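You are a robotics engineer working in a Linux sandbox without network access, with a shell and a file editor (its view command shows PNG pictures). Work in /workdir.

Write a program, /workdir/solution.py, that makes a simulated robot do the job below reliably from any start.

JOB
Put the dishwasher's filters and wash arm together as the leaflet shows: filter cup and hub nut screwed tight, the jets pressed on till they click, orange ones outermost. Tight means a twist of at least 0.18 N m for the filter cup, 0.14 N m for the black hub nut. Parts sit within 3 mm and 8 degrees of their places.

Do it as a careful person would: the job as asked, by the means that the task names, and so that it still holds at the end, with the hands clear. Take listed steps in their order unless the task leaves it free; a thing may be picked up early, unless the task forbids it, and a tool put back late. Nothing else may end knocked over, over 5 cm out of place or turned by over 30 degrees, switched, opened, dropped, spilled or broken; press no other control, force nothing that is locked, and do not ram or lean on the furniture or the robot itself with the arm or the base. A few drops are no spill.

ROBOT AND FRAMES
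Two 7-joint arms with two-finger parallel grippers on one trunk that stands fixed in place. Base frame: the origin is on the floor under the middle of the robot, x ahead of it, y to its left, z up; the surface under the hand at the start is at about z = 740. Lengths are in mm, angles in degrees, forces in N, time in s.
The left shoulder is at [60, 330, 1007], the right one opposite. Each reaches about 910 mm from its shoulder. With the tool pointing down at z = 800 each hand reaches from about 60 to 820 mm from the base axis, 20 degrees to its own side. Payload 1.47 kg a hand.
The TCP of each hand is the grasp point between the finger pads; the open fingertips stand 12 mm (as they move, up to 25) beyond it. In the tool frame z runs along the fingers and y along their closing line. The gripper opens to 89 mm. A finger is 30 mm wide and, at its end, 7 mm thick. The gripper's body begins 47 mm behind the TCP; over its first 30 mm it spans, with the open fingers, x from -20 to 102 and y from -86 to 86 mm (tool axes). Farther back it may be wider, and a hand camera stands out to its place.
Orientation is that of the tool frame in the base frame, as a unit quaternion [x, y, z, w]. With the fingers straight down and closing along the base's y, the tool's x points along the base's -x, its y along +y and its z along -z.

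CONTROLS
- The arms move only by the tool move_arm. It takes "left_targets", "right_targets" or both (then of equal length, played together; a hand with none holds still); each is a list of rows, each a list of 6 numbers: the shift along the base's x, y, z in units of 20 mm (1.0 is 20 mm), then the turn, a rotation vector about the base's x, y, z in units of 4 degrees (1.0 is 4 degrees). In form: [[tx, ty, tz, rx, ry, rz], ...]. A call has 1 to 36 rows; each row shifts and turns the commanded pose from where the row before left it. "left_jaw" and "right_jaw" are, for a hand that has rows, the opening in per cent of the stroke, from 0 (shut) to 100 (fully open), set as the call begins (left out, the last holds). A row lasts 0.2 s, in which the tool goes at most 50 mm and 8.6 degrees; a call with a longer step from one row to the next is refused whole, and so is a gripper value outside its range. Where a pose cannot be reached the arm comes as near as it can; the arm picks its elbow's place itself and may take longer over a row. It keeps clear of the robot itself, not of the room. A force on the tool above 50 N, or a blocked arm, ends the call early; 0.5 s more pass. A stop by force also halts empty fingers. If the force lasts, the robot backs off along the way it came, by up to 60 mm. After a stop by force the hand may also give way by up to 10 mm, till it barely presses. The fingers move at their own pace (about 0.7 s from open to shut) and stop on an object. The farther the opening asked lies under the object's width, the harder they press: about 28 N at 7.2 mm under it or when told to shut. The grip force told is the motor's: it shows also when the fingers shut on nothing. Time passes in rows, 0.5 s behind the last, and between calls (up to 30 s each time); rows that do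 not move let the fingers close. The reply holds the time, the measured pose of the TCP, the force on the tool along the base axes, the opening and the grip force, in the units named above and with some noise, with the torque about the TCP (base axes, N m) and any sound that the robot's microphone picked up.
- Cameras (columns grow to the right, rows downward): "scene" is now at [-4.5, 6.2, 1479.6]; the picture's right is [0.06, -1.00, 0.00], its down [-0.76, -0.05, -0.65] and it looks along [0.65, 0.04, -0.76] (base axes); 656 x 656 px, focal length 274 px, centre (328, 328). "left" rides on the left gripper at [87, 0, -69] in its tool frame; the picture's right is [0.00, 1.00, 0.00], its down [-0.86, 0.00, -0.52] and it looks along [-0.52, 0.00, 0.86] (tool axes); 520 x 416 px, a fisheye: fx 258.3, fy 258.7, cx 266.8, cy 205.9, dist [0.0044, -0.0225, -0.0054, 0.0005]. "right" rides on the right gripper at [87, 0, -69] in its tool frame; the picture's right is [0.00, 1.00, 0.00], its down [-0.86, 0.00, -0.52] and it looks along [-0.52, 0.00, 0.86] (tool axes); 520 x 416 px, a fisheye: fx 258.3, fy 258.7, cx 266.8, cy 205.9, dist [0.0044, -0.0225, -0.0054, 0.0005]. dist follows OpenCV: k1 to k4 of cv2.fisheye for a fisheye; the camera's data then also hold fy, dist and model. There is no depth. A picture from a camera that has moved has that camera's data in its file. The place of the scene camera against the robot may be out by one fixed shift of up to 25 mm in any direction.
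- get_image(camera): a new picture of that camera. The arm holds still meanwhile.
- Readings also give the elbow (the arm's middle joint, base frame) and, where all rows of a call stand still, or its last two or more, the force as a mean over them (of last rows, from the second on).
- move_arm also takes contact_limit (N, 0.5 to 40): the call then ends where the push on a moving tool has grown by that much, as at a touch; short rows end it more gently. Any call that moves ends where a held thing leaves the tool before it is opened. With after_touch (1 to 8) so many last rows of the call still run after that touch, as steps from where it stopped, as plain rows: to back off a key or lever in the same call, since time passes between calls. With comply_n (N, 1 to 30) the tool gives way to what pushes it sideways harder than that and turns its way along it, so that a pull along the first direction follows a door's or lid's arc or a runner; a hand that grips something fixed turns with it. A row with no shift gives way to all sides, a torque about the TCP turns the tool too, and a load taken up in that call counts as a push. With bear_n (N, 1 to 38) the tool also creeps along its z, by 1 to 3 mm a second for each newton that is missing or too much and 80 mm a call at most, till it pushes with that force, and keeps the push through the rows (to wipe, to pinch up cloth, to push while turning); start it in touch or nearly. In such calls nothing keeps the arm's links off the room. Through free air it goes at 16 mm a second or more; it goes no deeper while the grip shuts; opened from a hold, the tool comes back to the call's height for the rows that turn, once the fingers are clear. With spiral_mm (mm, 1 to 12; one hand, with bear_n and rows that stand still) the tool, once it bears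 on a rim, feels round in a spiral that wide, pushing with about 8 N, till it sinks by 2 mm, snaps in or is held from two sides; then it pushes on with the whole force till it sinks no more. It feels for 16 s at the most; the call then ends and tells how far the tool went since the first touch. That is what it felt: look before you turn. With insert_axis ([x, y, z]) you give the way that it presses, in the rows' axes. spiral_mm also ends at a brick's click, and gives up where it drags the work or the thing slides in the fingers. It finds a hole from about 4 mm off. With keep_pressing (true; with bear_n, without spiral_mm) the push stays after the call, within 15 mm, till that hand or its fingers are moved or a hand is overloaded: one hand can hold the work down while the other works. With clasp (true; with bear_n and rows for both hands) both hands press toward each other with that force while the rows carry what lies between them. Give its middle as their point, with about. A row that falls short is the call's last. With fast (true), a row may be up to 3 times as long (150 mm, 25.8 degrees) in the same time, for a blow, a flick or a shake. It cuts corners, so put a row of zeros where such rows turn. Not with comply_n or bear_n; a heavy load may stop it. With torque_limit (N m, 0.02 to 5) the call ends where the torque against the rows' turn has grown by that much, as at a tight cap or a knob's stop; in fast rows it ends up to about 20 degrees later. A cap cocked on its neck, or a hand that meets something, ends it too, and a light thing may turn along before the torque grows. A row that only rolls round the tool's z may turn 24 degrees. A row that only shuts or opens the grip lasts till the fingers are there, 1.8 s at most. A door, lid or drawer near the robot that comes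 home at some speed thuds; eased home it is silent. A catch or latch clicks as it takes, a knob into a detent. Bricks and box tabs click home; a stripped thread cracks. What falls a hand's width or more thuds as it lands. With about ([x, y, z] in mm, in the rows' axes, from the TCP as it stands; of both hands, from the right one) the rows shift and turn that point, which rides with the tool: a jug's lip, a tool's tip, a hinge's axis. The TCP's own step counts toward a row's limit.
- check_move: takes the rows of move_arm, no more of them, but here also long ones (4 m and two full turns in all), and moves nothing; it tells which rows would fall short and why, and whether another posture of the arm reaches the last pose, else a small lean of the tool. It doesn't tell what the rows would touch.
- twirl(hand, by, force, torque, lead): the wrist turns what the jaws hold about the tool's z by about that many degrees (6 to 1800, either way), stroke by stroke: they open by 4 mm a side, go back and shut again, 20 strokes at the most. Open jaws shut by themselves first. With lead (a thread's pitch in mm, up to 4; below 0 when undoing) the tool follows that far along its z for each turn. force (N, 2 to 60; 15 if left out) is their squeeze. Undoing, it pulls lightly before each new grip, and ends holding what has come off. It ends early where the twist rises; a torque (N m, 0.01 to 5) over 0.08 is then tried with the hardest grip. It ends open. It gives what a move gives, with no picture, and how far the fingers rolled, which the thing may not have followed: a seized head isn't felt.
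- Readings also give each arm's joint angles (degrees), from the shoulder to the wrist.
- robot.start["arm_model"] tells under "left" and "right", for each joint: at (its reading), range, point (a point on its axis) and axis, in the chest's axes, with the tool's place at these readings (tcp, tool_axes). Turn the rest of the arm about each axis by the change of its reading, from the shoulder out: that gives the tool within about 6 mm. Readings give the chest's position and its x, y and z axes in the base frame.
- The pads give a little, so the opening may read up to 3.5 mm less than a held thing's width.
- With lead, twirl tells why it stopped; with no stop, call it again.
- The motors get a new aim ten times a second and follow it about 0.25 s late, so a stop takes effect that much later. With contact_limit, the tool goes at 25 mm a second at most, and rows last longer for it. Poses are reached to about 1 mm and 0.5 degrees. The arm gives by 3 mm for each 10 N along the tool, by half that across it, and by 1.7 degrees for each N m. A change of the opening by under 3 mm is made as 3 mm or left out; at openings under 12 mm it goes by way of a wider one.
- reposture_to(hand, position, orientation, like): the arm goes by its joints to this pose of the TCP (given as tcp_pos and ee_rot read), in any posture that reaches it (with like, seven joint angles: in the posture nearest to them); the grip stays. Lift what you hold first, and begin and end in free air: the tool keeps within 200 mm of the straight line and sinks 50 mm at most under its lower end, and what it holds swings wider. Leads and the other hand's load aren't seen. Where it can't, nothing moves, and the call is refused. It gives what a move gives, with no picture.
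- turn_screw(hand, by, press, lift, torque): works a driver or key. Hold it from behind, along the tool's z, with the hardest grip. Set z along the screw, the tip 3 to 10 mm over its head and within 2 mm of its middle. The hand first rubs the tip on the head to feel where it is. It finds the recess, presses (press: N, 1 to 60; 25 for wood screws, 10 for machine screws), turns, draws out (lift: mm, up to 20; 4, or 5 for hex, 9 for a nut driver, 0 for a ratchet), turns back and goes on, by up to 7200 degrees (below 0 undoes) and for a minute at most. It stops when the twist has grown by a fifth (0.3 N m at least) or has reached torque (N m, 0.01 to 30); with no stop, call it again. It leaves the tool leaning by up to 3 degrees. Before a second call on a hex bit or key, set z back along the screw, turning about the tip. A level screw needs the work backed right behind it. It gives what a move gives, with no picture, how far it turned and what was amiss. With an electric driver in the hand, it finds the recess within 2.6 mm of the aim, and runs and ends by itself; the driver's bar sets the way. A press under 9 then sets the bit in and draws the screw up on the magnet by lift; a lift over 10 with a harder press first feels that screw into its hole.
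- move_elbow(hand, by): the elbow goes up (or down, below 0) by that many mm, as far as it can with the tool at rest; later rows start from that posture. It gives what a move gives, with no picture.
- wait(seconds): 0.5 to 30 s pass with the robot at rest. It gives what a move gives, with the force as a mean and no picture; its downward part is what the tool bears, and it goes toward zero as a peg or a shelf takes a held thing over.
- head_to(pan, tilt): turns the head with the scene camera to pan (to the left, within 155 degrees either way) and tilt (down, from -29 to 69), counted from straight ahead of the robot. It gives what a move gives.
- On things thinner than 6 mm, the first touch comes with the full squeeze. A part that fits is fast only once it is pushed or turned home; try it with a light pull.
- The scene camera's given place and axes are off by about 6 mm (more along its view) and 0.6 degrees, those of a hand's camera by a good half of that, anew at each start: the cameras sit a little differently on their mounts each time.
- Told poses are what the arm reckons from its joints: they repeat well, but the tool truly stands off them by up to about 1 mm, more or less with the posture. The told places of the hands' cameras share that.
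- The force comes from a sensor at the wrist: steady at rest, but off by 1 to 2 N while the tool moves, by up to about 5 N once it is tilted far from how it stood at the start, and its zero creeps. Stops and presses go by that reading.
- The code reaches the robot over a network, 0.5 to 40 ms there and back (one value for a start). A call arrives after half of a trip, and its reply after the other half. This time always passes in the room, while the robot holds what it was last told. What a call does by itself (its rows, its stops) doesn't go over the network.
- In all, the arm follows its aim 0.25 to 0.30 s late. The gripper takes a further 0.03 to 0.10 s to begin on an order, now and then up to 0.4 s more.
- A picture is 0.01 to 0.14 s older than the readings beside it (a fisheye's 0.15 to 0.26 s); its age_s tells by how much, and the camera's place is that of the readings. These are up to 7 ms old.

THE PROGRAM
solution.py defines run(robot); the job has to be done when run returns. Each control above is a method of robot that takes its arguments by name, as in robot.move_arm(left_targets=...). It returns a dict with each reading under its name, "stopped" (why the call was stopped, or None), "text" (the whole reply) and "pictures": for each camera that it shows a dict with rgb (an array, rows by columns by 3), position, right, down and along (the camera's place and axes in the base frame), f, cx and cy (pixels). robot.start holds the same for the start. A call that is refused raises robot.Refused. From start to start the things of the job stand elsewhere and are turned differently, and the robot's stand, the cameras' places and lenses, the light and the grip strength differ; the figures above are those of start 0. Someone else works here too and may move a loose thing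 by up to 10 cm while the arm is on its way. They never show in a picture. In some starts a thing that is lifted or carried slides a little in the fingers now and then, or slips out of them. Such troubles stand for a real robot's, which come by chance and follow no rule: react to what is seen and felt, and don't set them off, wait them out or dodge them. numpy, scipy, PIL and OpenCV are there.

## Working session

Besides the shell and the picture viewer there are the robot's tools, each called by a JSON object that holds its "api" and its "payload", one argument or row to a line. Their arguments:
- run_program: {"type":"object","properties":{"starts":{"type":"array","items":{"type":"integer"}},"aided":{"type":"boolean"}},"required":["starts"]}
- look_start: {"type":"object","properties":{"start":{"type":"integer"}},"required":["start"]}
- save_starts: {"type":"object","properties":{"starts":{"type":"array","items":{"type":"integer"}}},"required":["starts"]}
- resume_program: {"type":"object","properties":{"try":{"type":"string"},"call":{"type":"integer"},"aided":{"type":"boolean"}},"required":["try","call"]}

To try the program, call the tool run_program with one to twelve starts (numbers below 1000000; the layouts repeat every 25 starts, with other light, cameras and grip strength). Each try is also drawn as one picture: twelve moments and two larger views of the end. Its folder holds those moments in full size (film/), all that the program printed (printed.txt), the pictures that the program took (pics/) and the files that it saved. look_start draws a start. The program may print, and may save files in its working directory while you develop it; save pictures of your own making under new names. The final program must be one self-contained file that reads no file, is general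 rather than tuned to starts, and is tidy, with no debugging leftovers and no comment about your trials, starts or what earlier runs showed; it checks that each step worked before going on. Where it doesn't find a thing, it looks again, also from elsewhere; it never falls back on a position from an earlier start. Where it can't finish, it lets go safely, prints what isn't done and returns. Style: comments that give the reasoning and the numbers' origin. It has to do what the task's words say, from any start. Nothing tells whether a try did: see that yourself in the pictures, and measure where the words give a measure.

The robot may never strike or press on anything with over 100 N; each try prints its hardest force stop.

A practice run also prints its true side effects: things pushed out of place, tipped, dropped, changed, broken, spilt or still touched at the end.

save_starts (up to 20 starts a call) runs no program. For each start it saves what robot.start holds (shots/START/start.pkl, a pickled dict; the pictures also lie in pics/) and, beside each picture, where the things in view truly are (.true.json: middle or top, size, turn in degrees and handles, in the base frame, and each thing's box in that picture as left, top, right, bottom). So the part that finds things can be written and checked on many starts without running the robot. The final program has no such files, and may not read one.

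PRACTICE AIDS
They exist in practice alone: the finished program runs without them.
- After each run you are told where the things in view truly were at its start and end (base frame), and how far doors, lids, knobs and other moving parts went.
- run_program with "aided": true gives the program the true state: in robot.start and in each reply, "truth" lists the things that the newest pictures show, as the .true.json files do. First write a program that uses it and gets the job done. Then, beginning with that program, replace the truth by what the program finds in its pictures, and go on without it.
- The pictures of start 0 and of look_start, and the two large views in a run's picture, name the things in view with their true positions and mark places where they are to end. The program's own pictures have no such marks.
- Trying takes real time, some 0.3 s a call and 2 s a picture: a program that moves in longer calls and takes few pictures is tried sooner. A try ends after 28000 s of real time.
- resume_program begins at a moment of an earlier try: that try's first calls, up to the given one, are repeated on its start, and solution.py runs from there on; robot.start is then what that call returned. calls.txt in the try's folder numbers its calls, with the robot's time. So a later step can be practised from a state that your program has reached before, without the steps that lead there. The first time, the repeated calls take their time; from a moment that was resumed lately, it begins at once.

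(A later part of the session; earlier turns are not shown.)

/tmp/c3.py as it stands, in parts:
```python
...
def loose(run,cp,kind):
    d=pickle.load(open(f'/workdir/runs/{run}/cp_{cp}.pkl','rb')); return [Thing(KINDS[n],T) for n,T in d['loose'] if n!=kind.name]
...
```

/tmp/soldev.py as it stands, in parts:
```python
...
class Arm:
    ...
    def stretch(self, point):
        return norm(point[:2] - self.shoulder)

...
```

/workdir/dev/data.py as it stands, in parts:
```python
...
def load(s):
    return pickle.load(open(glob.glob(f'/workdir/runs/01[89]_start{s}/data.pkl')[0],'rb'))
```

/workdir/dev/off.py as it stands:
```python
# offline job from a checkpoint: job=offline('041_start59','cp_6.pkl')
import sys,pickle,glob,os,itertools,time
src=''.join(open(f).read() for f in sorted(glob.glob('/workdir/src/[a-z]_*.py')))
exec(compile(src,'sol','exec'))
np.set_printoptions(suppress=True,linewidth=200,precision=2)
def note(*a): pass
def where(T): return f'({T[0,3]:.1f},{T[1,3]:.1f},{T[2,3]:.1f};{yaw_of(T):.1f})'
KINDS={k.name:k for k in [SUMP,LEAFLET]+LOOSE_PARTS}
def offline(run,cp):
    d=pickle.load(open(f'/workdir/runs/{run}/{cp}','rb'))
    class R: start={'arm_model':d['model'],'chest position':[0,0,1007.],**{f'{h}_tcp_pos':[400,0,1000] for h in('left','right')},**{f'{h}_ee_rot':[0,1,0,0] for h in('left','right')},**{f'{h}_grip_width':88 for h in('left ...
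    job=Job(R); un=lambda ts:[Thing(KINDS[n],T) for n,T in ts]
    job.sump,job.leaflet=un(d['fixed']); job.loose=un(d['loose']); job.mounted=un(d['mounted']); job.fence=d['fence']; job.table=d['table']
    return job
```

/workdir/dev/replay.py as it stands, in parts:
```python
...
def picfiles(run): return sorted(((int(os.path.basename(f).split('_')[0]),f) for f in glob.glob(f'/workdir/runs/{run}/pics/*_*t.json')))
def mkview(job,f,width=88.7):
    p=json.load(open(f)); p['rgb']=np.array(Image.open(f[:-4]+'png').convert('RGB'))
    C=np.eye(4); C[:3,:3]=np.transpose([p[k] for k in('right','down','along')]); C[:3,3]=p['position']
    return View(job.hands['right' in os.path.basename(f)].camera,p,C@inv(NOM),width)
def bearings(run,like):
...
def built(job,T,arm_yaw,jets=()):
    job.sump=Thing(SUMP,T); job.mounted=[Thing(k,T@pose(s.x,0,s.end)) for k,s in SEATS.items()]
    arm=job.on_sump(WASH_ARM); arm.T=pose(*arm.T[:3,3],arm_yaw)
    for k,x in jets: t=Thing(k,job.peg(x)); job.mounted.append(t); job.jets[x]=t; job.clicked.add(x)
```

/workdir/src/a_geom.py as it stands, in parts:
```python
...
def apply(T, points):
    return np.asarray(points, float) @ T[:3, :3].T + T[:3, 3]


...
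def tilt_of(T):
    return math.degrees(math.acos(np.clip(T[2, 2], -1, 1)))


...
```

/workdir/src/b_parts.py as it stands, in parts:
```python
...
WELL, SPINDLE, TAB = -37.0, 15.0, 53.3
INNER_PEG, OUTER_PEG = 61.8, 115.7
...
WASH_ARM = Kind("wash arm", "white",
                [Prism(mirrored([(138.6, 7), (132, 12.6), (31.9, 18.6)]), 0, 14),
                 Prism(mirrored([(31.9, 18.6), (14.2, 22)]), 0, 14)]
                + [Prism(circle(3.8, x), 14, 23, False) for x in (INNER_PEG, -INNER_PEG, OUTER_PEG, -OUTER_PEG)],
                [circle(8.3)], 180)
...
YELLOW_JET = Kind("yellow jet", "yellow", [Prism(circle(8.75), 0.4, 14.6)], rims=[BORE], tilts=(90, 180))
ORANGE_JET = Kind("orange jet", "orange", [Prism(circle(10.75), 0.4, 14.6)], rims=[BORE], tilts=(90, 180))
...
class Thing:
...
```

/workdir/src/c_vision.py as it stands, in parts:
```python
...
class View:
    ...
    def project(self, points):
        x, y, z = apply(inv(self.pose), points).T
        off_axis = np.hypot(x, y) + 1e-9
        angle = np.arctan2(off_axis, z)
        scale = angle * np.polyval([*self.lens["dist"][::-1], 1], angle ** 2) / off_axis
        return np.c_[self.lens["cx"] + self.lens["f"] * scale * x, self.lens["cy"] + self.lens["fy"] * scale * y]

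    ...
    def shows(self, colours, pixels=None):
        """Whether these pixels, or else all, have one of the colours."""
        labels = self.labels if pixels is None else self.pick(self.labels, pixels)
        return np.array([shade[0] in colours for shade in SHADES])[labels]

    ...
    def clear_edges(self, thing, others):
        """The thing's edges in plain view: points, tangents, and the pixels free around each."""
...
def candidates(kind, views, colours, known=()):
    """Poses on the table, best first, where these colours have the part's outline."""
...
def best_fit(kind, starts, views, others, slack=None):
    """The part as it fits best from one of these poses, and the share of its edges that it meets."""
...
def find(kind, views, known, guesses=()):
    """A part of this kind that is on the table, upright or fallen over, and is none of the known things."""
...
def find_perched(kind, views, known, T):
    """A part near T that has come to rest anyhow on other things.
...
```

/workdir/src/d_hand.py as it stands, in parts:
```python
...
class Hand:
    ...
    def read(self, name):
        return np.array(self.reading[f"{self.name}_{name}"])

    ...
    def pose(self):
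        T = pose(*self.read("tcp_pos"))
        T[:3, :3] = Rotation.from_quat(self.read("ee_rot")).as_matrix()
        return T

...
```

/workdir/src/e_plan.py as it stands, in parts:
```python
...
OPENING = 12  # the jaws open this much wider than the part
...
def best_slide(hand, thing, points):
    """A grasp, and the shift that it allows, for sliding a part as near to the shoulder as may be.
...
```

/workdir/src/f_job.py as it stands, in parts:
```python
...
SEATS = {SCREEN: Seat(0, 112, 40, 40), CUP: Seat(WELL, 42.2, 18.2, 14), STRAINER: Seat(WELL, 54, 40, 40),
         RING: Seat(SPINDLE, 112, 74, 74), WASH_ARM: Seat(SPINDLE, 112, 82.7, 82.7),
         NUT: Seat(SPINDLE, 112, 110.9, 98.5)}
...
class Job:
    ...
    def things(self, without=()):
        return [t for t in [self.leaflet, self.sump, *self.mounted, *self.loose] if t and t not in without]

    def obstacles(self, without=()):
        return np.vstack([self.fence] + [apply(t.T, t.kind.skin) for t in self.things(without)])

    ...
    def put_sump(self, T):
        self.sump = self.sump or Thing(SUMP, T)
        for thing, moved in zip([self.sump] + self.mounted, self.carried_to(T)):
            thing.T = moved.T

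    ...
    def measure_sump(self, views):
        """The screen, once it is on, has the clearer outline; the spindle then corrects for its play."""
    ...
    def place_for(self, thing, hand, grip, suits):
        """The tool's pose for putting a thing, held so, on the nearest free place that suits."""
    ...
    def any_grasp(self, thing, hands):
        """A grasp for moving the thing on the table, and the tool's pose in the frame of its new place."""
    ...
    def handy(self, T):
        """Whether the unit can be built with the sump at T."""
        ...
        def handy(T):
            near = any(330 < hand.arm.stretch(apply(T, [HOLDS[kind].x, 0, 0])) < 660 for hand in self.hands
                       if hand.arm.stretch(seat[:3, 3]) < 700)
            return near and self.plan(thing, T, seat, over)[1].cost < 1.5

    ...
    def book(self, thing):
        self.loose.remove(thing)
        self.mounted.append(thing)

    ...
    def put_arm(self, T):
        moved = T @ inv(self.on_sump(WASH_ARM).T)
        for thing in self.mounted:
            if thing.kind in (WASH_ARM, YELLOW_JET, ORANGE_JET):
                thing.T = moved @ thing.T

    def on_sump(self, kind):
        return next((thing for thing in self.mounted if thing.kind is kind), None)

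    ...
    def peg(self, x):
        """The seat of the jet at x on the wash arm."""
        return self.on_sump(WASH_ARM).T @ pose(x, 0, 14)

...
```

```bash
cd /workdir; cat > /tmp/t70b.py <<'E'
exec(open('/workdir/dev/replay.py').read())
job=bearings('046_start70','041_start45')
built(job,pose(629,156,740,18)@pose(-11.7),18,[(YELLOW_JET,-INNER_PEG)])
F=picfiles('046_start70'); V=lambda a,b,w=88.7:[mkview(job,f,w) for n,f in F if a<=n<=b]
job.put_sump(job.measure_sump(V(982,988,30)))
arm=job.on_sump(WASH_ARM); s,sh=best_fit(WASH_ARM,[arm.T],V(982,988,30),job.things([arm]),[1,1,1,2,2,10]); job.put_arm(s.T); print(sh,where(s.T),tilt_of(s.T))
job.loose=[Thing(ORANGE_JET,pose(513,221,740)),Thing(ORANGE_JET,pose(655,47,740))]
known=job.things()
close=V(1068,1084)
t=find_perched(YELLOW_JET,close,known,job.sump.T@pose(SPINDLE,0,110.9))
print('mounted yellow',where(job.jets[-INNER_PEG].T))
loc=V(1096,1102); print(len(loc),[where(v.T) for v in loc])
print('cands',[where(T) for T in candidates(YELLOW_JET,loc,YELLOW_JET.colours,known)])
s=find(YELLOW_JET,loc,known,[pose(*t.middle)]); print('find',s and (where(s.T),tilt_of(s.T)))
if s: print('shown',np.mean([view.shows(s.kind.colours, view.project(apply(s.T, s.kind.skin))) for view in loc]), [len(v.clear_edges(s,known)[0]) for v in loc])
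s=find_perched(YELLOW_JET,loc,known,t.T)
pickle.dump((t.T,[(x.kind.name,x.T) for x in job.mounted],job.sump.T),open('/tmp/s70.pkl','wb'))
job.loose.append(t)
for h in job.hands:
    g,grip=job.any_grasp(t,[h]); print(h.name,g.cost,g.T is not None and (where(g.T),180-tilt_of(g.T)),g.hold)
E
time python /tmp/t70b.py; cat runs/046_start70/printed.txt | head -30; cat src/d_hand.py
```

```text
  measure screen 3 0.98 (619.1,152.0,780.5;16.9) change [ 1.26 -0.4   0.52  0.   -0.   -1.08]
  sump (619.0,151.6,740.5;17.0) spindle [633.32 156.   740.53] screen [ 0.26  0.32 39.99  0.    0.   -0.12]
0.8736842105263158 (633.4,156.5,823.5;18.0) 0.5703029744653717
  perched yellow jet 0.77 0.53 (698.8,179.6,845.8;-172.3) tilt 88.23
mounted yellow (574.7,137.5,837.7;18.0)
3 ['(698.9,179.5,926.0;46.5)', '(698.2,179.9,926.0;166.6)', '(698.8,178.7,926.1;-73.4)']
cands ['(510.0,49.0,740.0;0.0)']
find ('(509.3,47.9,740.0;0.0)', 0.0)
shown 0.31666666666666665 [0, 0, 8]
  perched yellow jet 0.91 0.54 (698.6,179.5,845.7;-171.2) tilt 87.87
left 17.372641941705172 ('(710.7,181.9,866.0;-169.3)', 10.000000000000028) Hold(x=0, tips=0, top=0, width=np.float64(17.56651945037151))
right 19.246972362353688 ('(696.6,179.2,867.0;-169.3)', 44.99999999999997) Hold(x=0, tips=0, top=0, width=np.float64(17.56651945037151))
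Trying again: the yellow jet does not sit in its place.
Trying again: the yellow jet is not where it was.
Trying again: the yellow jet is not where it was.
Trying again: the yellow jet is not where it was.
Trying again: the yellow jet is not where it was.
Trying again: the yellow jet is not where it was.
Trying again: the yellow jet is not where it was.
Trying again: the yellow jet is not where it was.
Giving up, as it went wrong too often. Still to do: press on the second yellow jet, press on the first orange jet, press on the second orange jet, turn the wash arm along the sump.


# ---------------------------------------------------------------- moving

APPROACH = 30  # the last stretch toward a part, and the first away from it, is straight


def rows(A, B, stride):
    """Equal steps from one pose to another, of that length and 8 degrees at most; 36 fill a call."""
    step = step_between(A, B)
    count = min(36, math.ceil(max(norm(step[:3]) / stride, norm(step[3:]) / 8, 1)))
    return [step / count] * count


class Arm:
    """The joints of one arm, from the model that the robot gives at the start."""

    def __init__(self, model, chest, side):
        self.side = side  # 1 is left, -1 right
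        self.at = np.array(model["at"])
        self.limits = np.array(model["range"])
        self.points = np.array(model["point"]) + chest
        self.axes = np.array(model["axis"]) / norm(model["axis"], axis=1)[:, None]
        self.tcp = np.eye(4)
        self.tcp[:3, :3] = Rotation.from_matrix(np.transpose(model["tool_axes"])).as_matrix()
        self.tcp[:3, 3] = np.add(model["tcp"], chest)
        self.shoulder = self.points[0, :2]

    def forward(self, joints):
        """The tool's pose, and how it changes with each joint (per radian)."""
        T, points, axes = np.eye(4), [], []
        for point, axis, turn in zip(self.points, self.axes, joints - self.at):
            points.append(apply(T, point))
            axes.append(T[:3, :3] @ axis)
            link = nudge([0, 0, 0, *(axis * turn)])
            link[:3, 3] = point - link[:3, :3] @ point
            T = T @ link
        T = T @ self.tcp
        return T, np.c_[np.cross(axes, T[:3, 3] - points), axes].T

    def way(self, start, end):
        """The tool's poses between two postures, about 20 mm or 7 degrees apart."""
        count = 2 + int(max(abs(end - start) / [1.7, 1.7, 1.7, 2.5, 7, 4, 7]))
        return [self.forward(joints)[0] for joints in np.linspace(start, end, count)]

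    def bearing(self, point):
        x, y = point[:2] - self.shoulder
        return math.degrees(math.atan2(y, x))

    def stretch(self, point):
        return norm(point[:2] - self.shoulder)

    def solve(self, T):
        """Joints for this pose with the elbow straight up, clear of walls; else None."""
        if self.stretch(apply(T, [0, 0, -250])) < 230 or self.stretch(T[:3, 3]) > 900:  # wrist and TCP
            return None
        bearing = self.bearing(T[:3, 3])
        joints = np.array([-self.side * bearing, 10, 0, 100, 0, 70, self.side * (yaw_of(T) - bearing) - 180])
        free = [0, 1, 3, 4, 5, 6]
        for _ in range(12):
            now, change = self.forward(joints)
            miss = step_between(now, T)
            if norm(miss) < 0.3:
                joints[6] = wrap(joints[6])
                inside = (joints > self.limits[:, 0] + 8) & (joints < self.limits[:, 1] - 8)
                # Under 36 degrees the elbow is nearly straight and the arm moves poorly.
                return joints if inside.all() and joints[3] > 36 else None
            turn = np.degrees(np.linalg.solve(change[:, free], np.r_[miss[:3], np.radians(miss[3:])]))
            joints[free] += turn * min(1, 30 / abs(turn).max())
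        return None

    def drawn_in(self, T, distance):
        """The pose T, brought that much nearer to the shoulder."""
        return pose(*(self.shoulder - T[:2, 3]) / self.stretch(T[:3, 3]) * distance) @ T

    def above(self, T, z):
        """The pose T raised to z at least, and drawn in if it is out of reach there."""
        T = raised(T, max(0, z - T[2, 3]))
        poses = (self.drawn_in(T, distance) for distance in range(0, 260, 20))
        return next((P for P in poses if self.solve(P) is not None), None)


class Hand:
    """One arm with its gripper and camera. `obstacles` gives points to keep clear of."""

    STILL = [0] * 6

    def __init__(self, robot, name, obstacles):
        self.robot, self.name, self.obstacles, self.reading = robot, name, obstacles, robot.start
        side = 1 if name == "left" else -1
        self.arm = Arm(robot.start["arm_model"][name], np.array(robot.start["chest position"]), side)
        self.camera = Camera()
        self.held = None  # the thing in the fingers
        self.grip = None  # the tool's pose in that thing's frame
        self.aim = self.pose  # what the arm was last told; it misses that by 0.3 mm, anew each time
        self.heard = ""
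        # Close to its own shoulder and high up: clear of the other arm and of side walls.
        self.rest = self.rolled(270, 480, 1060, 25) if side > 0 else self.rolled(310, -370, 1060, 25)

    def rolled(self, x, y, z, roll):
        """Fingers down. At roll 0 the camera faces the shoulder, and the wrist is at its stop."""
        return tool(x, y, z, self.arm.bearing(np.array([x, y])) + self.arm.side * roll)

    def read(self, name):
        return np.array(self.reading[f"{self.name}_{name}"])

    @property
    def pose(self):
        T = pose(*self.read("tcp_pos"))
        T[:3, :3] = Rotation.from_quat(self.read("ee_rot")).as_matrix()
        return T

    @property
    def width(self):
        return float(self.read("grip_width"))

    def call(self, control, aim, **arguments):
        """Run one control that leads to `aim`; tells whether it was stopped early."""
        before = self.width
        try:
            self.reading = getattr(self.robot, control)(**arguments)
        except self.robot.Refused as refusal:
            raise NoWay(f"the {self.name} arm refused a move: {refusal}") from None
        self.aim = self.pose if self.reading["stopped"] else aim
        self.heard += str(self.reading.get("heard") or "")
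        trace(self, control, arguments)  #DBG
        if self.held:
            self.held.T = self.pose @ inv(self.grip)
            name = self.held.kind.name
            if self.width < 3 or "left the tool" in str(self.reading["stopped"]):
                self.held = None
                raise Lost(f"the {name} is no longer in the fingers")
            if self.width < before - 3:
                raise Lost(f"the fingers have closed further on the {name}")
        return bool(self.reading["stopped"])

    def move(self, steps, width=None, **options):
        """Rows in mm and degrees. The jaws' full stroke is 88.8 mm."""
        options[f"{self.name}_targets"] = (np.array(steps) / [20, 20, 20, 4, 4, 4]).tolist()
        if width is not None:
            options[f"{self.name}_jaw"] = min(100.0, width / 0.888)
        return self.call("move_arm", functools.reduce(stepped, steps, self.aim), **options)

    def glide(self, T, stride=20, **options):
        """Straight to a pose nearby."""
        return self.move(rows(self.aim, T, stride), **options)

    def jaws(self, width):
        self.move([self.STILL], width)

    def feel(self):
        """Come to rest; gives the mean force that pushes the tool up."""
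        self.call("wait", self.aim, seconds=0.5)
        return self.read("ft_force")[2]

    def bear(self, force, turn=0, line=None):
        """One step toward pushing along the tool with this force; gives the twist.

        Sideways the tool gives way, or acts as a spring of 5 N/mm that is tied to the z axis of `line`.
        """
        T = self.pose
        stray = np.zeros(3) if line is None else apply(inv(T), line[:3, 3]) * [1, 1, 0]
        x, y, z = self.read("ft_force") @ T[:3, :3]
        ahead = 0.3 * (force + z)  # the arm gives by at least 0.3 mm/N along the tool, 0.15 across
        shift = T[:3, :3] @ ([0.15 * x, 0.15 * y, ahead] + 0.7 * stray)
        # It gives by swinging about its shoulder, 190 mm higher up, and so would slide outward.
        shift += (self.arm.drawn_in(T, ahead * 190 / self.arm.stretch(T[:3, 3])) - T)[:3, 3]
        self.move([[*shift, 0, 0, turn], self.STILL, self.STILL])
        return self.read("ft_torque")[2]

    def ease(self):
        """Take back what the arm has given under a push, so that it does not jump when it lets go."""
        self.glide(self.pose, stride=4)

    def tighten(self, twist, room):
        """Turn on in small steps till this twist is felt twice running, by `room` degrees at most.

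        The sump would spin on the table from 0.15 N m on, so it is pushed down meanwhile.
        Gives the twist that was reached.
        """
        felt = [self.bear(14) for _ in range(3)]
        while min(felt[-2:]) < twist and room > 0:
            turn = np.clip(8 * (twist - felt[-1]), 0.6, 2) if felt[-1] < twist else 0
            felt.append(self.bear(14, -turn))
            room -= turn
        note("  tighten", np.array(felt))  #DBG
        self.ease()
        return min(felt[-2:])

    def press(self, limit, line=None):
        """Push harder, by about 2 N a step, till there is a click or this force; tells whether it clicked."""
        for _ in range(30):
            force = self.read("ft_force")[2]
            if "snap" in self.heard or force > limit:
                break
            self.bear(force + 5, line=line)
            trace_press(self)  #DBG
        return "snap" in self.heard

    def check_grip(self, view):
        """See where the held part is, and allow for it if it has slid in the fingers."""
        def rate(down):
            seen = Thing(thing.kind, pose(*view.pose[:3, 1] * down) @ thing.T)
            share = fit([seen], [view], [4, 4, 4, 4, 4, 2], NARROW)
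            slid = norm(apply(seen.T - thing.T, thing.kind.skin), axis=1).max()
            return share - 0.01 * min(slid, 10), slid, seen.T

        thing = self.held
        share, slid, T = max(map(rate, (0, -3, 3, -6, 6)), key=lambda rated: rated[0])
        note("  inhand", thing.kind.name, share, "slid", slid, step_between(thing.T, T).reshape(2, 3).dot(self.pose[:3, :3]).ravel())  #DBG
        if share < 0.4:
            raise Trouble(f"the {thing.kind.name} sits askew in the fingers")
        if slid > 2:  # less than that is within the error of one picture
            thing.T, self.grip = T, inv(T) @ self.pose

    def room(self, T, width, points, held=None):
        """The least gap between the points and the hand at T, with what it holds."""
        least = gap(points, T, finger_boxes(width) + HAND_BOXES)
        return min(least, gap(points, T @ inv(self.grip), held.kind.boxes)) if held else least

    def joints_for(self, T):
        joints = self.arm.solve(T)
        if joints is None:
            raise NoWay(f"the {self.name} hand does not reach {T[:3, 3].round()}")
        return joints

    def swing(self, T):
        """To a pose by the joints: along straight lines the elbow would stray."""
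        if self.call("reposture_to", T, hand=self.name, position=T[:3, 3].tolist(), like=self.joints_for(T).tolist(),
                     orientation=Rotation.from_matrix(T[:3, :3]).as_quat().tolist()):
            raise Trouble(f"the {self.name} arm was stopped on its way")

    def fly(self, goal):
        """Take the empty hand to the goal, over whatever is in the way."""
        def room(T):
            return min(self.room(T, self.width, points), 2 * (T[2, 3] - 30 - TABLE))

        if norm(step_between(self.pose, goal)) < 2:
            return
        points, now = self.obstacles(), self.read("joint angles")
        # The arm's model is good to 6 mm, and its path between two poses is not promised.
        offset = pose(*(self.pose - self.arm.forward(now)[0])[:3, 3])
        needed = min(20, room(self.pose), room(goal), room(offset @ goal)) - 2
        for z in range(760, 1100, 30):
            stops = [self.arm.above(T, z) for T in (self.pose, goal) if T[2, 3] < z] + [goal]
            if any(T is None for T in stops):
                continue
            joints = [now, *map(self.joints_for, stops)]
            if all(room(offset @ T) >= needed for leg in zip(joints, joints[1:]) for T in self.arm.way(*leg)):
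                for T in stops:
                    self.swing(T)
                return
        raise NoWay(f"the {self.name} hand has no clear way to {goal[:3, 3].round()}")

    def carry(self, goal):
        """Take the held part there slowly and no higher than need be, so that a fall would be a small one."""
        def lowest_safe(T):
            floor = T[2, 3] + TABLE + APPROACH - self.held.kind.lowest(T @ inv(self.grip))
            rooms = {}
            for z in np.arange(floor, floor + 170, 8):
                rooms[z] = self.room(raised(T, z - T[2, 3]), self.width, points, self.held)
                if rooms[z] > 15:
                    break
            if max(rooms.values()) < 3:
                raise Trouble(f"the {self.held.kind.name} cannot be carried to {goal[:3, 3].round()}")
            return max(rooms, key=rooms.get)

        points = self.obstacles([self.held])
        way = self.arm.way(self.read("joint angles"), self.joints_for(goal))
        way[0] = self.pose
        heights = ndimage.maximum_filter1d([lowest_safe(T) for T in way], 5)
        stops = [self.arm.above(raised(T, -300), z) for T, z in zip(way, heights)]
        for T in stops[:-1:2] + stops[-1:] + [goal]:  # hops of 40 mm leave the arm no time to gain speed
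            if T is not None and norm(step_between(self.aim, T)) > 1:
                self.swing(T)
        note("  carried", len(stops), "top", heights.max())  #DBG

    def look(self):
        self.feel()  # the picture is up to 0.26 s old, so the arm has to be at rest first
        picture = self.robot.get_image(camera=self.name)["pictures"][self.name]
        keep(self, picture)  #DBG
        return View(self.camera, picture, self.pose, self.width)

    def look_round(self, point, z, rolls=(60, 180, 300)):
        """Pictures from all sides of a point: errors of the camera's place then cancel."""
        points, views = self.obstacles(), []
        turned = self.arm.side * (yaw_of(self.pose) - self.arm.bearing(self.pose[:3, 3])) % 360
        for roll in sorted(rolls, reverse=bool(turned > 180)):
            for rise, back in sorted(itertools.product(range(0, 200, 20), range(0, 150, 30)), key=sum):
                T = self.arm.above(self.arm.drawn_in(self.rolled(*point[:2], z, roll), back), z + rise)
                if T is not None and self.room(T, self.width, points) > 22:
                    with contextlib.suppress(NoWay):  # then it is tried from higher up or farther back
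                        self.fly(T)
                        views.append(self.look())
                        break
        return views
real	0m19.402s
user	0m32.185s
sys	0m1.193s
```

```bash
cd /workdir; ls runs/046_start72 | head; cat runs/046_start72/printed.txt; cat > /tmp/t72.py <<'E'
exec(open('/workdir/dev/replay.py').read())
job=bearings('046_start72','041_start47')
print('leaflet',where(job.leaflet.T),job.table)
for t in job.loose: print(t.kind.name,where(t.T))
print([h.arm.shoulder for h in job.hands])
built(job,pose(645,-104,740,118),118)
job.loose=[t for t in job.loose if t.kind is ORANGE_JET]
jet=max(job.loose,key=lambda t:t.T[0,3])
print('stretch',[h.arm.stretch(jet.T[:3,3]) for h in job.hands],'in sump',apply(inv(job.sump.T),jet.T[:3,3]))
arm=job.on_sump(WASH_ARM)
for yaw in range(0,180,15):
    arm.T=pose(*arm.T[:3,3],yaw)
    out=[]
    for h in job.hands:
        g,_=job.any_grasp(jet,[h]); out.append(round(g.cost,1))
        try: g,s=best_slide(h,jet,job.obstacles([jet])); out.append(s[:2,3])
        except Trouble as t: out.append('-')
    print(yaw,out)
job.mounted=[]; 
for h in job.hands: g,_=job.any_grasp(jet,[h]); print('sump only',h.name,g.cost,g.T is not None and 180-tilt_of(g.T))
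job.sump=None
for h in job.hands: g,_=job.any_grasp(jet,[h]); print('no sump',h.name,g.cost,g.T is not None and 180-tilt_of(g.T))
E
time python /tmp/t72.py
```

```text
calls.txt
film
film.png
pics
printed.txt
solution.py
Trying again: the strainer is no longer in the fingers.
Trying again: the orange jet cannot be taken where it is.
Trying again: the orange jet cannot be taken where it is.
Trying again: the orange jet cannot be taken where it is.
Trying again: the orange jet cannot be taken where it is.
Trying again: the orange jet cannot be taken where it is.
Trying again: the orange jet cannot be taken where it is.
Trying again: the orange jet cannot be taken where it is.
Trying again: the orange jet cannot be taken where it is.
Giving up, as it went wrong too often. Still to do: press on the first orange jet, press on the second orange jet, turn the wash arm along the sump.
calibrated right [ 1.82  2.52 -3.17  0.19  0.12 -0.04]
calibrated left [ 0.82  0.93  2.92 -0.08  0.22  0.02]
stock [('leaflet', '(813.0,13.0,740.0;0.0)', 0), ('sump', '(627.6,3.7,739.9;-94.4)', 0), ('screen', '(444.3,-50.9,740.1;157.7)', 0), ('wash arm', '(716.3,-357.5,740.3;93.8)', 0), ('filter cup', '(577.7,233.6,739.7;-14.9)', 0), ('strainer', '(439.6,324.0,739.5;174.1)', 0), ('bearing ring', '(742.3,24.0,739.6;-0.2)', 0), ('yellow jet', '(566.0,129.4,739.4;16.9)', 0), ('yellow jet', '(411.1,-202.5,739.9;-13.5)', 0), ('orange jet', '(740.2,-71.2,740.1;-0.1)', 0), ('orange jet', '(579.7,-228.3,740.4;10.4)', 0), ('hub nut', '(479.1,-260.6,739.7;-4.4)', 0)] missing []
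leaflet (813.0,13.0,740.0;0.0) [[ 168. -719.]
 [1026.  601.]]
screen (444.3,-50.9,740.1;157.7)
wash arm (716.3,-357.5,740.3;93.8)
filter cup (577.7,233.6,739.7;-14.9)
strainer (439.6,324.0,739.5;174.1)
bearing ring (742.3,24.0,739.6;-0.2)
yellow jet (566.0,129.4,739.4;16.9)
yellow jet (411.1,-202.5,739.9;-13.5)
orange jet (740.2,-71.2,740.1;-0.1)
orange jet (579.7,-228.3,740.4;10.4)
hub nut (479.1,-260.6,739.7;-4.4)
[array([ 60., 330.]), array([  60., -330.])]
stretch [np.float64(789.673754840769), np.float64(727.7727453526488)] in sump [-15.69 -99.46   0.1 ]
0 [inf, '-', inf, '-']
15 [inf, '-', inf, '-']
30 [inf, '-', inf, '-']
45 [inf, '-', inf, '-']
60 [inf, '-', inf, '-']
75 [inf, '-', np.float64(3.1), '-']
90 [inf, '-', np.float64(3.1), '-']
105 [inf, '-', np.float64(3.1), '-']
120 [inf, '-', np.float64(3.1), '-']
135 [inf, '-', inf, '-']
150 [inf, '-', inf, '-']
165 [inf, '-', inf, '-']
sump only left inf False
sump only right 3.056139704882816 4.000000003151655
no sump left 3.0013453094817364 16.000000003234703
no sump right 1.810236728867705 4.000000003151655
real	0m37.533s
user	0m51.623s
sys	0m0.415s
```

```bash
cd /workdir; ls dev shots | head -120; ls runs | tail -70 | tr '\n' ' '; for l in $(seq 0 24); do echo -n "$l: "; for d in runs/*_start*; do s=${d##*start}; if [ $((s % 25)) = $l ] && [ -f $d/cp_1.pkl ]; then echo -n "${d#runs/} "; fi; done; echo; done
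```

```text
dev:
b0.py
base.py
data.py
drop.py
drop_count.txt
geo0.py
geofit.py
hooks.py
lg.sh
lib.py
off.py
perched.py
pg.py
replay.py
res.py
sheet.py
show.py
sum.py
view.py
x59.py
xbreak.py
xcup.py
xslide.py

shots:
0
1
10
11
12
13
14
15
16
17
18
19
2
20
21
22
23
24
3
4
5
6
7
8
9
019_start8 019_start9 020_start8 021_start8 022_start8 023_start8 024_start8 025_start8 026_start8 027_start8 028_start8 029_start8 030_start0 030_start1 030_start14 030_start2 030_start3 030_start4 031_start4 031_start6 032_start9 033_start9 034_start9 035_start0 035_start14 035_start3 035_start4 036_start0 036_start25 036_start29 036_start3 036_start31 036_start32 036_start35 036_start36 036_start38 036_start8 037_start1 037_start10 037_start2 037_start8 038_start41 038_start42 038_start44 039_start10 039_start13 039_start15 039_start2 040_start15 040_start16 040_start17 040_start19 041_start45 041_start47 041_start48 041_start52 041_start53 041_start55 041_start59 041_start62 042_start59 043_start59 044_start62 045_start53 046_start70 046_start72 046_start73 046_start76 046_start79 046_start84 0: 030_start0 035_start0 036_start0 036_start25 
1: 030_start1 037_start1 
2: 030_start2 037_start2 039_start2 041_start52 
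3: 030_start3 035_start3 036_start3 041_start53 
4: 031_start4 035_start4 036_start29 
5: 041_start55 
6: 031_start6 036_start31 
7: 036_start32 
8: 036_start8 037_start8 
9: 041_start59 
10: 036_start35 037_start10 039_start10 
11: 036_start36 
12: 041_start62 
13: 036_start38 039_start13 
14: 030_start14 035_start14 
15: 039_start15 040_start15 
16: 040_start16 
17: 040_start17 
18: 
19: 040_start19 
20: 041_start45 
21: 
22: 041_start47 
23: 041_start48 
24: 
```

```bash
cd /workdir; ls shots/22 shots/22/pics; python - <<'E'
import json,glob
for f in glob.glob('shots/22/pics/*.true.json'):
    print(f); print(json.dumps(json.load(open(f)))[:2500])
E
ls /tmp/*.py | tr '\n' ' '; grep -l handy /tmp/*.py; cat src/a_geom.py
```

```text
shots/22:
pics
start.pkl

shots/22/pics:
000_left.json
000_left.png
000_left.true.json
000_right.json
000_right.png
000_right.true.json
000_scene.json
000_scene.png
000_scene.true.json
shots/22/pics/000_scene.true.json
{"time_s": 0.0, "things": [{"name": "dishwasher sump", "centre": [626.0, -8.0, 796.0], "size": [179.0, 120.0, 112.0], "yaw": -94.0, "tilt": 0, "foot_top_z": [740.0, 852.0], "box": [323, 288, 380, 329]}, {"name": "steel filter screen", "centre": [444.0, -51.0, 750.0], "size": [140.0, 108.0, 20.0], "yaw": 158.0, "tilt": 0, "foot_top_z": [740.0, 760.0], "box": [339, 339, 389, 389]}, {"name": "blue strainer", "centre": [438.0, 323.0, 754.0], "size": [40.0, 40.0, 29.0], "yaw": 174.0, "tilt": 0, "foot_top_z": [740.0, 769.0], "box": [229, 347, 243, 361]}, {"name": "green bearing ring", "centre": [742.0, 24.0, 744.0], "size": [28.0, 27.0, 9.0], "yaw": 146.0, "tilt": 0, "foot_top_z": [740.0, 749.0], "box": [339, 284, 347, 292]}, {"name": "white wash arm", "centre": [716.0, -358.0, 751.0], "size": [278.0, 44.0, 23.0], "yaw": -86.0, "tilt":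 0, "foot_top_z": [740.0, 763.0], "box": [414, 292, 497, 304]}, {"name": "filter cup", "centre": [576.0, 233.0, 760.0], "size": [48.0, 48.0, 40.0], "yaw": 124.0, "tilt": 0, "foot_top_z": [740.0, 780.0], "box": [266, 308, 282, 326]}, {"name": "black hub nut", "centre": [478.0, -261.0, 749.0], "size": [32.0, 32.0, 19.0], "yaw": -122.0, "tilt": 0, "foot_top_z": [740.0, 759.0], "box": [431, 349, 444, 362]}, {"name": "yellow jet", "centre": [565.0, 129.0, 747.0], "size": [18.0, 18.0, 15.0], "yaw": -130.0, "tilt": 0, "foot_top_z": [740.0, 755.0], "box": [305, 321, 311, 329]}, {"name": "yellow jet", "centre": [411.0, -203.0, 747.0], "size": [18.0, 18.0, 15.0], "yaw": 122.0, "tilt": 0, "foot_top_z": [740.0, 755.0], "box": [416, 371, 424, 379]}, {"name": "orange jet", "centre": [740.0, -72.0, 747.0], "size": [22.0, 22.0, 15.0], "yaw": -55.0, "tilt": 0, "foot_top_z": [740.0, 755.0], "box": [368, 285, 374, 293]}, {"name": "orange jet", "centre": [579.0, -229.0, 747.0], "size": [22.0, 22.0, 15.0], "yaw": 101.0, "tilt": 0, "foot_top_z": [740.0, 755.0], "box": [418, 324, 426, 332]}]}
shots/22/pics/000_right.true.json
{"time_s": 0.0, "things": [{"name": "dishwasher sump", "centre": [626.0, -8.0, 796.0], "size": [179.0, 120.0, 112.0], "yaw": -94.0, "tilt": 0, "foot_top_z": [740.0, 852.0], "box": [379, 214, 466, 293]}, {"name": "steel filter screen", "centre": [444.0, -51.0, 750.0], "size": [140.0, 108.0, 20.0], "yaw": 158.0, "tilt": 0, "foot_top_z": [740.0, 760.0], "box": [379, 90, 469, 197]}, {"name": "blue strainer", "centre": [438.0, 323.0, 754.0], "size": [40.0, 40.0, 29.0], "yaw": 174.0, "tilt": 0, "foot_top_z": [740.0, 769.0], "box": [528, 160, 542, 180]}, {"name": "green bearing ring", "centre": [742.0, 24.0, 744.0], "size": [28.0, 27.0, 9.0], "yaw": 146.0, "tilt": 0, "foot_top_z":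 [740.0, 749.0], "box": [406, 275, 419, 288]}, {"name": "white wash arm", "centre": [716.0, -358.0, 751.0], "size": [278.0, 44.0, 23.0], "yaw": -86.0, "tilt": 0, "foot_top_z": [740.0, 763.0], "box": [179, 269, 312, 291]}, {"name": "filter cup", "centre": [576.0, 233.0, 760.0], "size": [48.0, 48.0, 40.0], "yaw": 124.0, "tilt": 0, "foot_top_z": [740.0, 780.0], "box": [493, 211, 514, 237]}, {"name": "black hub nut", "centre": [478.0, -261.0, 749.0], "size": [32.0, 32.0, 19.0], "yaw": -122.0, "tilt": 0, "foot_top_z": [740.0, 759.0], "box": [288, 153, 311, 180]}, {"name": "yellow jet", "centre": [565.0, 129.0, 747.0], "size": [18.0, 18.0, 15.0], "yaw": -130.0, "tilt": 0, "foot_top_z": [740.0, 755.0], "box": [472, 211, 481, 221]}, {"name": "yellow jet", "centre": [411.0, -203.0, 747.0], "size": [18.0, 18.0, 15.0], "yaw": 122.0, "tilt": 0, "foot_top_z": [740.0, 755.0], "box": [336, 114, 353, 130]}, {"name": "orange jet", "centre": [740.0, -72.0, 747.0], "size": [22.0, 22.0, 15.0], "yaw": -55.0, "tilt": 0, "foot_top_z": [740.0, 755.0]}, {"name": "orange jet", "centre": [579.0, -229.0, 747.0], "size": [22.0, 22.0, 15.0], "yaw": 101.0, "tilt": 0, "foot_top_z": [740.0, 755.0], "box": [308, 216, 322, 234]}]}
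shots/22/pics/000_left.true.json
{"time_s": 0.0, "things": [{"name": "dishwasher sump", "centre": [626.0, -8.0, 796.0], "size": [179.0, 120.0, 112.0], "yaw": -94.0, "tilt": 0, "foot_top_z": [740.0, 852.0], "box": [156, 171, 258, 246]}, {"name": "steel filter screen", "centre": [444.0, -51.0, 750.0], "size": [140.0, 108.0, 20.0], "yaw": 158.0, "tilt": 0, "foot_top_z": [740.0, 760.0], "box": [132, 46, 219, 154]}, {"name": "blue strainer", "centre": [438.0, 323.0, 754.0], "size": [40.0, 40.0, 29.0], "yaw": 174.0, "tilt": 0, "foot_top_z": [740.0, 769.0], "box": [394, 93, 420, 121]}, {"name": "green bearing ring", "centre": [742.0, 24.0, 744.0], "size": [28.0, 27.0, 9.0], "yaw": 146.0, "tilt": 0, "foot_top_z": [740.0, 749.0], "box": [222, 246, 237, 260]}, {"name": "white wash arm", "centre": [716.0, -358.0, 751.0], "size": [278.0, 44.0, 23.0], "yaw": -86.0, "tilt": 0, "foot_top_z": [740.0, 763.0], "box": [43, 225, 123, 249]}, {"name": "filter cup", "centre": [576.0, 233.0, 760.0], "size": [48.0, 48.0, 40.0], "yaw": 124.0, "tilt": 0, "foot_top_z": [740.0, 780.0], "box": [334, 168, 364, 202]}, {"name": "black hub nut", "centre": [478.0, -261.0, 749.0], "size": [32.0, 32.0, 19.0], "yaw": -122.0, "tilt": 0, "foot_top_z": [740.0, 759.0], "box": [65, 125, 86, 148]}, {"name": "yellow jet", "centre": [565.0, 129.0, 747.0], "size": [18.0, 18.0, 15.0], "yaw": -130.0, "tilt": 0, "foot_top_z": [740.0, 755.0], "box": [280, 166, 291, 179]}, {"name": "yellow jet", "centre": [411.0, -203.0, 747.0], "size": [18.0, 18.0, 15.0], "yaw": 122.0, "tilt": 0, "foot_top_z": [740.0, 755.0], "box": [85, 89, 100, 103]}, {"name": "orange jet", "centre": [740.0, -72.0, 747.0], "size": [22.0, 22.0, 15.0], "yaw": -55.0, "tilt": 0, "foot_top_z": [740.0, 755.0], "box": [179, 245, 190, 258]}, {"name": "orange jet",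 "centre": [579.0, -229.0, 747.0], "size": [22.0, 22.0, 15.0], "yaw": 101.0, "tilt": 0, "foot_top_z": [740.0, 755.0], "box": [93, 177, 105, 190]}]}
/tmp/body.py /tmp/c1.py /tmp/c10.py /tmp/c11.py /tmp/c2.py /tmp/c3.py /tmp/c4.py /tmp/c5.py /tmp/c6.py /tmp/c7.py /tmp/c8.py /tmp/c9.py /tmp/e.py /tmp/e1.py /tmp/e10.py /tmp/e11.py /tmp/e2.py /tmp/e3.py /tmp/e4.py /tmp/e5.py /tmp/e6.py /tmp/e7.py /tmp/e8.py /tmp/e9.py /tmp/ed.py /tmp/extra.py /tmp/k.py /tmp/m.py /tmp/p.py /tmp/p2.py /tmp/reach.py /tmp/rp.py /tmp/s.py /tmp/scan.py /tmp/soldev.py /tmp/st.py /tmp/t.py /tmp/t1.py /tmp/t2.py /tmp/t70.py /tmp/t70b.py /tmp/t72.py /tmp/topple.py /tmp/x.py /tmp/soldev.py
"""Put the dishwasher's wash arm unit together in the leaflet's order.

The parts are found in the hand cameras' pictures: first by colour, then by fitting the edges of simple
models to pictures from several sides. Each part is measured anew before it is taken, lowered onto its
seat by feel, and looked at afterwards. The cup and the nut are turned till the wrist feels their twist,
the jets pressed till they click. A step that fails is repeated, if need be after a new look at the table.

Lengths are in mm, angles in degrees, forces in N; a pose is a 4x4 matrix.
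"""
import collections
import contextlib
import functools
import itertools
import math

import cv2
import numpy as np
from numpy.linalg import inv, norm
from scipy import ndimage
from scipy.spatial.distance import cdist
from scipy.spatial.transform import Rotation

TABLE = 740.0  # height of the table top, as the task gives it


class Trouble(Exception):
    """A step did not go as planned; the text says what was seen or felt."""


class NoWay(Trouble):
    """A hand cannot get to a pose, and has not set out for it."""


class Lost(Trouble):
    """Something is not where it was, so the table has to be looked over again."""


# ---------------------------------------------------------------- geometry

def pose(x=0.0, y=0.0, z=0.0, yaw=0.0, pitch=0.0):
    """A frame at (x, y, z), turned about z and then about its own y."""
    c, s = math.cos(math.radians(yaw)), math.sin(math.radians(yaw))
    cp, sp = math.cos(math.radians(pitch)), math.sin(math.radians(pitch))
    return np.array([[c * cp, -s, c * sp, x], [s * cp, c, s * sp, y],
                     [-sp, 0, cp, z], [0, 0, 0, 1.0]])


def tool(x, y, z, yaw=0.0, lean=0.0):
    """Fingers down, leaning toward the bearing `yaw`, the camera behind them."""
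    return pose(x, y, z, yaw, 180 - lean)


def nudge(six):
    """The pose made of a shift and a rotation vector."""
    T = np.eye(4)
    T[:3, :3] = cv2.Rodrigues(np.radians(np.array(six[3:], float)))[0]
    T[:3, 3] = six[:3]
    return T


def step_between(A, B):
    """Shift and rotation vector, in base axes, that lead from pose A to pose B."""
    turn = Rotation.from_matrix(B[:3, :3] @ A[:3, :3].T).as_rotvec(degrees=True)
    return np.r_[B[:3, 3] - A[:3, 3], turn]


def stepped(T, step):
    """The pose that such a step leads to."""
    origin = pose(*T[:3, 3])
    return origin @ nudge(step) @ inv(origin) @ T


def apply(T, points):
    return np.asarray(points, float) @ T[:3, :3].T + T[:3, 3]


def raised(T, dz):
    return pose(z=dz) @ T


def yaw_of(T):
    """Read from the y axis, which stays level when a tool leans."""
    return math.degrees(math.atan2(-T[0, 1], T[1, 1]))


def tilt_of(T):
    return math.degrees(math.acos(np.clip(T[2, 2], -1, 1)))


def wrap(angle, period=360):
    return (angle + period / 2) % period - period / 2


def apart(A, B):
    """Level distance between two poses."""
    return norm(A[:2, 3] - B[:2, 3])
```

```bash
cd /workdir; cat > /tmp/lay.py <<'E'
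exec(open('/workdir/dev/off.py').read())
for l in range(25):
    rs=[d for d in sorted(glob.glob('runs/*_start*')) if int(d.split('start')[1])%25==l]
    c=[d for d in rs if os.path.exists(d+'/cp_1.pkl')]
    if c:
        job=offline(c[-1][5:],'cp_1.pkl'); print(l,c[-1],where(job.leaflet.T),job.table.ravel(),where(job.sump.T),len(job.loose))
    else: print(l,rs,[os.listdir(r)[:0]+[f for f in os.listdir(r) if f.startswith('cp') or f=='log.txt'][:3] for r in rs])
E
python /tmp/lay.py
```

```text
0 runs/036_start25 (861.0,-38.0,740.0;-1.0) [ 219. -632. 1080.  715.] (704.2,234.5,740.3;-42.8) 10
1 runs/037_start1 (843.0,145.0,740.0;-4.0) [ 219. -518. 1086.  820.] (645.1,74.4,739.6;16.3) 10
2 runs/041_start52 (768.0,55.0,740.0;-6.0) [ 165. -569. 1029.  778.] (611.9,62.7,739.3;-0.4) 10
3 runs/041_start53 (873.0,43.0,740.0;4.0) [ 261. -665. 1137.  655.] (710.4,-32.0,739.7;-77.8) 10
4 runs/036_start29 (876.0,166.0,740.0;-1.0) [ 270. -557. 1149.  769.] (582.8,7.1,739.9;105.5) 10
5 runs/041_start55 (843.0,76.0,740.0;3.0) [ 222. -647. 1077.  664.] (423.2,58.7,740.1;162.8) 10
6 runs/036_start31 (858.0,-107.0,740.0;0.0) [ 216. -677. 1080.  655.] (560.0,-126.5,740.0;-87.4) 10
7 runs/036_start32 (810.0,22.0,740.0;-1.0) [ 165. -659. 1032.  658.] (648.2,0.1,740.2;3.8) 10
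8 runs/037_start8 (768.0,46.0,740.0;0.0) [ 165. -659. 1029.  661.] (479.0,-14.4,739.7;143.3) 10
9 runs/041_start59 (882.0,130.0,740.0;-2.0) [ 273. -608. 1131.  715.] (732.9,109.2,739.6;-31.2) 10
10 runs/039_start10 (804.0,13.0,740.0;1.0) [ 165. -614. 1029.  706.] (545.2,139.8,739.4;-164.7) 10
11 runs/036_start36 (846.0,55.0,740.0;-3.0) [ 219. -629. 1083.  709.] (675.5,54.4,739.8;34.4) 10
12 runs/041_start62 (783.0,109.0,740.0;4.0) [ 165. -602. 1032.  715.] (433.0,64.5,740.0;48.8) 10
13 runs/039_start13 (825.0,118.0,740.0;-4.0) [ 219. -518. 1086.  820.] (478.7,231.9,739.9;-98.0) 10
14 runs/035_start14 (792.0,-47.0,740.0;1.0) [ 168. -671. 1029.  658.] (442.7,-39.2,739.9;5.3) 10
15 runs/040_start15 (879.0,-50.0,740.0;6.0) [ 273. -614. 1131.  703.] (496.8,-8.5,739.9;-134.2) 10
16 runs/040_start16 (849.0,169.0,740.0;2.0) [ 222. -509. 1077.  802.] (614.3,95.4,739.9;-167.7) 10
17 runs/040_start17 (843.0,-119.0,740.0;5.0) [ 219. -674. 1086.  649.] (673.1,-16.1,740.0;-92.0) 10
18 ['runs/016_start18'] [[]]
19 runs/040_start19 (819.0,100.0,740.0;0.0) [ 219. -632. 1089.  715.] (660.4,173.2,740.0;6.3) 10
20 runs/041_start45 (834.0,55.0,740.0;0.0) [ 222. -560. 1083.  760.] (708.2,153.7,740.0;168.6) 10
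21 ['runs/016_start21'] [[]]
22 runs/041_start47 (810.0,13.0,740.0;1.0) [ 156. -719. 1035.  610.] (627.3,4.2,740.0;-94.2) 10
23 runs/041_start48 (789.0,43.0,740.0;-7.0) [ 168. -653. 1026.  655.] (565.3,-30.0,739.8;-5.5) 10
24 ['runs/016_start24'] [[]]
```

```bash
cd /workdir; cat > dev/audit.py <<'E'
# where does the sump go in each layout, and how much room do the grasps of the other parts have then?
exec(open('/workdir/dev/off.py').read())
def jobs(ls):
    for l in ls:
        c=[d for d in sorted(glob.glob('/workdir/runs/*_start*')) if int(d.split('start')[1])%25==l and os.path.exists(d+'/cp_1.pkl')]
        if c: yield l,offline(os.path.basename(c[-1]),'cp_1.pkl')
def audit(l,job):
    t0=time.time(); was=job.sump.T
    if not job.handy(job.sump.T):
        grasp,grip=job.any_grasp(job.sump,job.hands)
        try: job.sump.T=job.place_for(job.sump,grasp.hand,grip,job.handy)@inv(grip)
        except Trouble as t: print(l,'NO PLACE'); return
    t1=time.time()-t0; out=[]
    for kind in list(SEATS)+[YELLOW_JET,ORANGE_JET]:
        for thing in [t for t in job.loose if t.kind is kind]:
            g,_=job.any_grasp(thing,job.hands)
            room=g.hand.room(g.T,g.hold.width+OPENING,job.obstacles([thing])) if g.cost<math.inf else -1
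            if room<10: out.append(f'{kind.name} room {room:.1f} cost {g.cost:.1f}')
        for thing in [t for t in job.loose if t.kind is kind]:
            job.book(thing)
            if kind in SEATS: thing.T=job.sump.T@pose(SEATS[kind].x,0,SEATS[kind].end)
            else:
                x=[x for x in (-INNER_PEG,INNER_PEG,-OUTER_PEG,OUTER_PEG) if x not in job.jets][0]; job.jets[x]=thing; thing.T=job.peg(x)
    print(l,where(was),'->',where(job.sump.T) if was is not job.sump.T else 'stays',f'{t1:.1f}s',out,flush=True)
if __name__=='__main__':
    for l,job in jobs(map(int,sys.argv[1:])): audit(l,job)
E
(OMP_NUM_THREADS=1 python dev/audit.py $(seq 0 11) > /tmp/a1.txt 2>&1 &  OMP_NUM_THREADS=1 python dev/audit.py $(seq 12 24) > /tmp/a2.txt 2>&1; wait); cat /tmp/a1.txt /tmp/a2.txt; sed -n 262,280p src/f_job.py
```

```text
0 (704.2,234.5,740.3;-42.8) -> (679.6,228.6,740.0;77.2) 0.3s []
1 (645.1,74.4,739.6;16.3) -> (619.6,82.6,740.0;46.3) 0.3s []
2 (611.9,62.7,739.3;-0.4) -> (410.0,31.6,740.0;-60.4) 1.2s []
3 (710.4,-32.0,739.7;-77.8) -> (581.6,-44.4,740.0;-17.8) 1.0s []
4 (582.8,7.1,739.9;105.5) -> stays 0.0s []
5 (423.2,58.7,740.1;162.8) -> stays 0.0s []
6 (560.0,-126.5,740.0;-87.4) -> stays 0.0s ['orange jet room 9.2 cost 1.0']
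7 (648.2,0.1,740.2;3.8) -> (610.0,21.6,740.0;63.8) 0.7s []
8 (479.0,-14.4,739.7;143.3) -> stays 0.0s []
9 (732.9,109.2,739.6;-31.2) -> (673.6,192.6,740.0;-91.2) 1.0s ['hub nut room 5.6 cost 1.7']
10 (545.2,139.8,739.4;-164.7) -> stays 0.0s []
11 (675.5,54.4,739.8;34.4) -> (639.6,71.6,740.0;64.4) 0.6s []
12 (433.0,64.5,740.0;48.8) -> stays 0.0s []
13 (478.7,231.9,739.9;-98.0) -> stays 0.0s []
14 (442.7,-39.2,739.9;5.3) -> (450.0,-30.4,740.0;35.3) 0.1s []
15 (496.8,-8.5,739.9;-134.2) -> stays 0.0s []
16 (614.3,95.4,739.9;-167.7) -> (622.6,91.6,740.0;72.3) 0.2s ['orange jet room 9.7 cost 1.7']
17 (673.1,-16.1,740.0;-92.0) -> (619.6,-13.4,740.0;118.0) 0.5s []
19 (660.4,173.2,740.0;6.3) -> (659.6,168.6,740.0;66.3) 0.2s []
20 (708.2,153.7,740.0;168.6) -> (622.6,160.6,740.0;-131.4) 0.4s ['yellow jet room 9.7 cost 1.7']
22 (627.3,4.2,740.0;-94.2) -> (650.0,-118.4,740.0;115.8) 0.6s ['bearing ring room -1.0 cost inf', 'orange jet room -1.0 cost inf']
23 (565.3,-30.0,739.8;-5.5) -> (550.0,-32.4,740.0;-5.5) 0.2s ['wash arm room 9.5 cost 1.7']
            return (self.roomy(T) and gap(apply(thing.T, thing.kind.skin), T, thing.kind.boxes) > 25
                    and abs(wrap(yaw_of(T @ grip) - yaw_of(grasp.T))) > 50)

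        grasp, _ = self.any_grasp(thing, self.hands)
        hand, fallen = grasp.hand if grasp.cost < math.inf else self.nearest_hand(thing.T), thing.fallen
        self.locate(hand, thing)
        if fallen and not thing.fallen:
            return
        grasp, grip = self.any_grasp(thing, [hand])
        if grasp.cost == math.inf:
            self.slide_in(hand, thing)
            return self.shift(thing, suits)
        T = self.place_for(thing, hand, grip, anew if thing.fallen else suits)
        note("shift", thing.kind.name, hand.name, tilt_of(thing.T), where(thing.T), "to", where(T), "leans", 180 - tilt_of(grasp.T), 180 - tilt_of(T))  #DBG
        self.take(thing, grasp)
        self.set_down(hand, T)
        self.locate(hand, thing)

    def slide_in(self, hand, thing):
```

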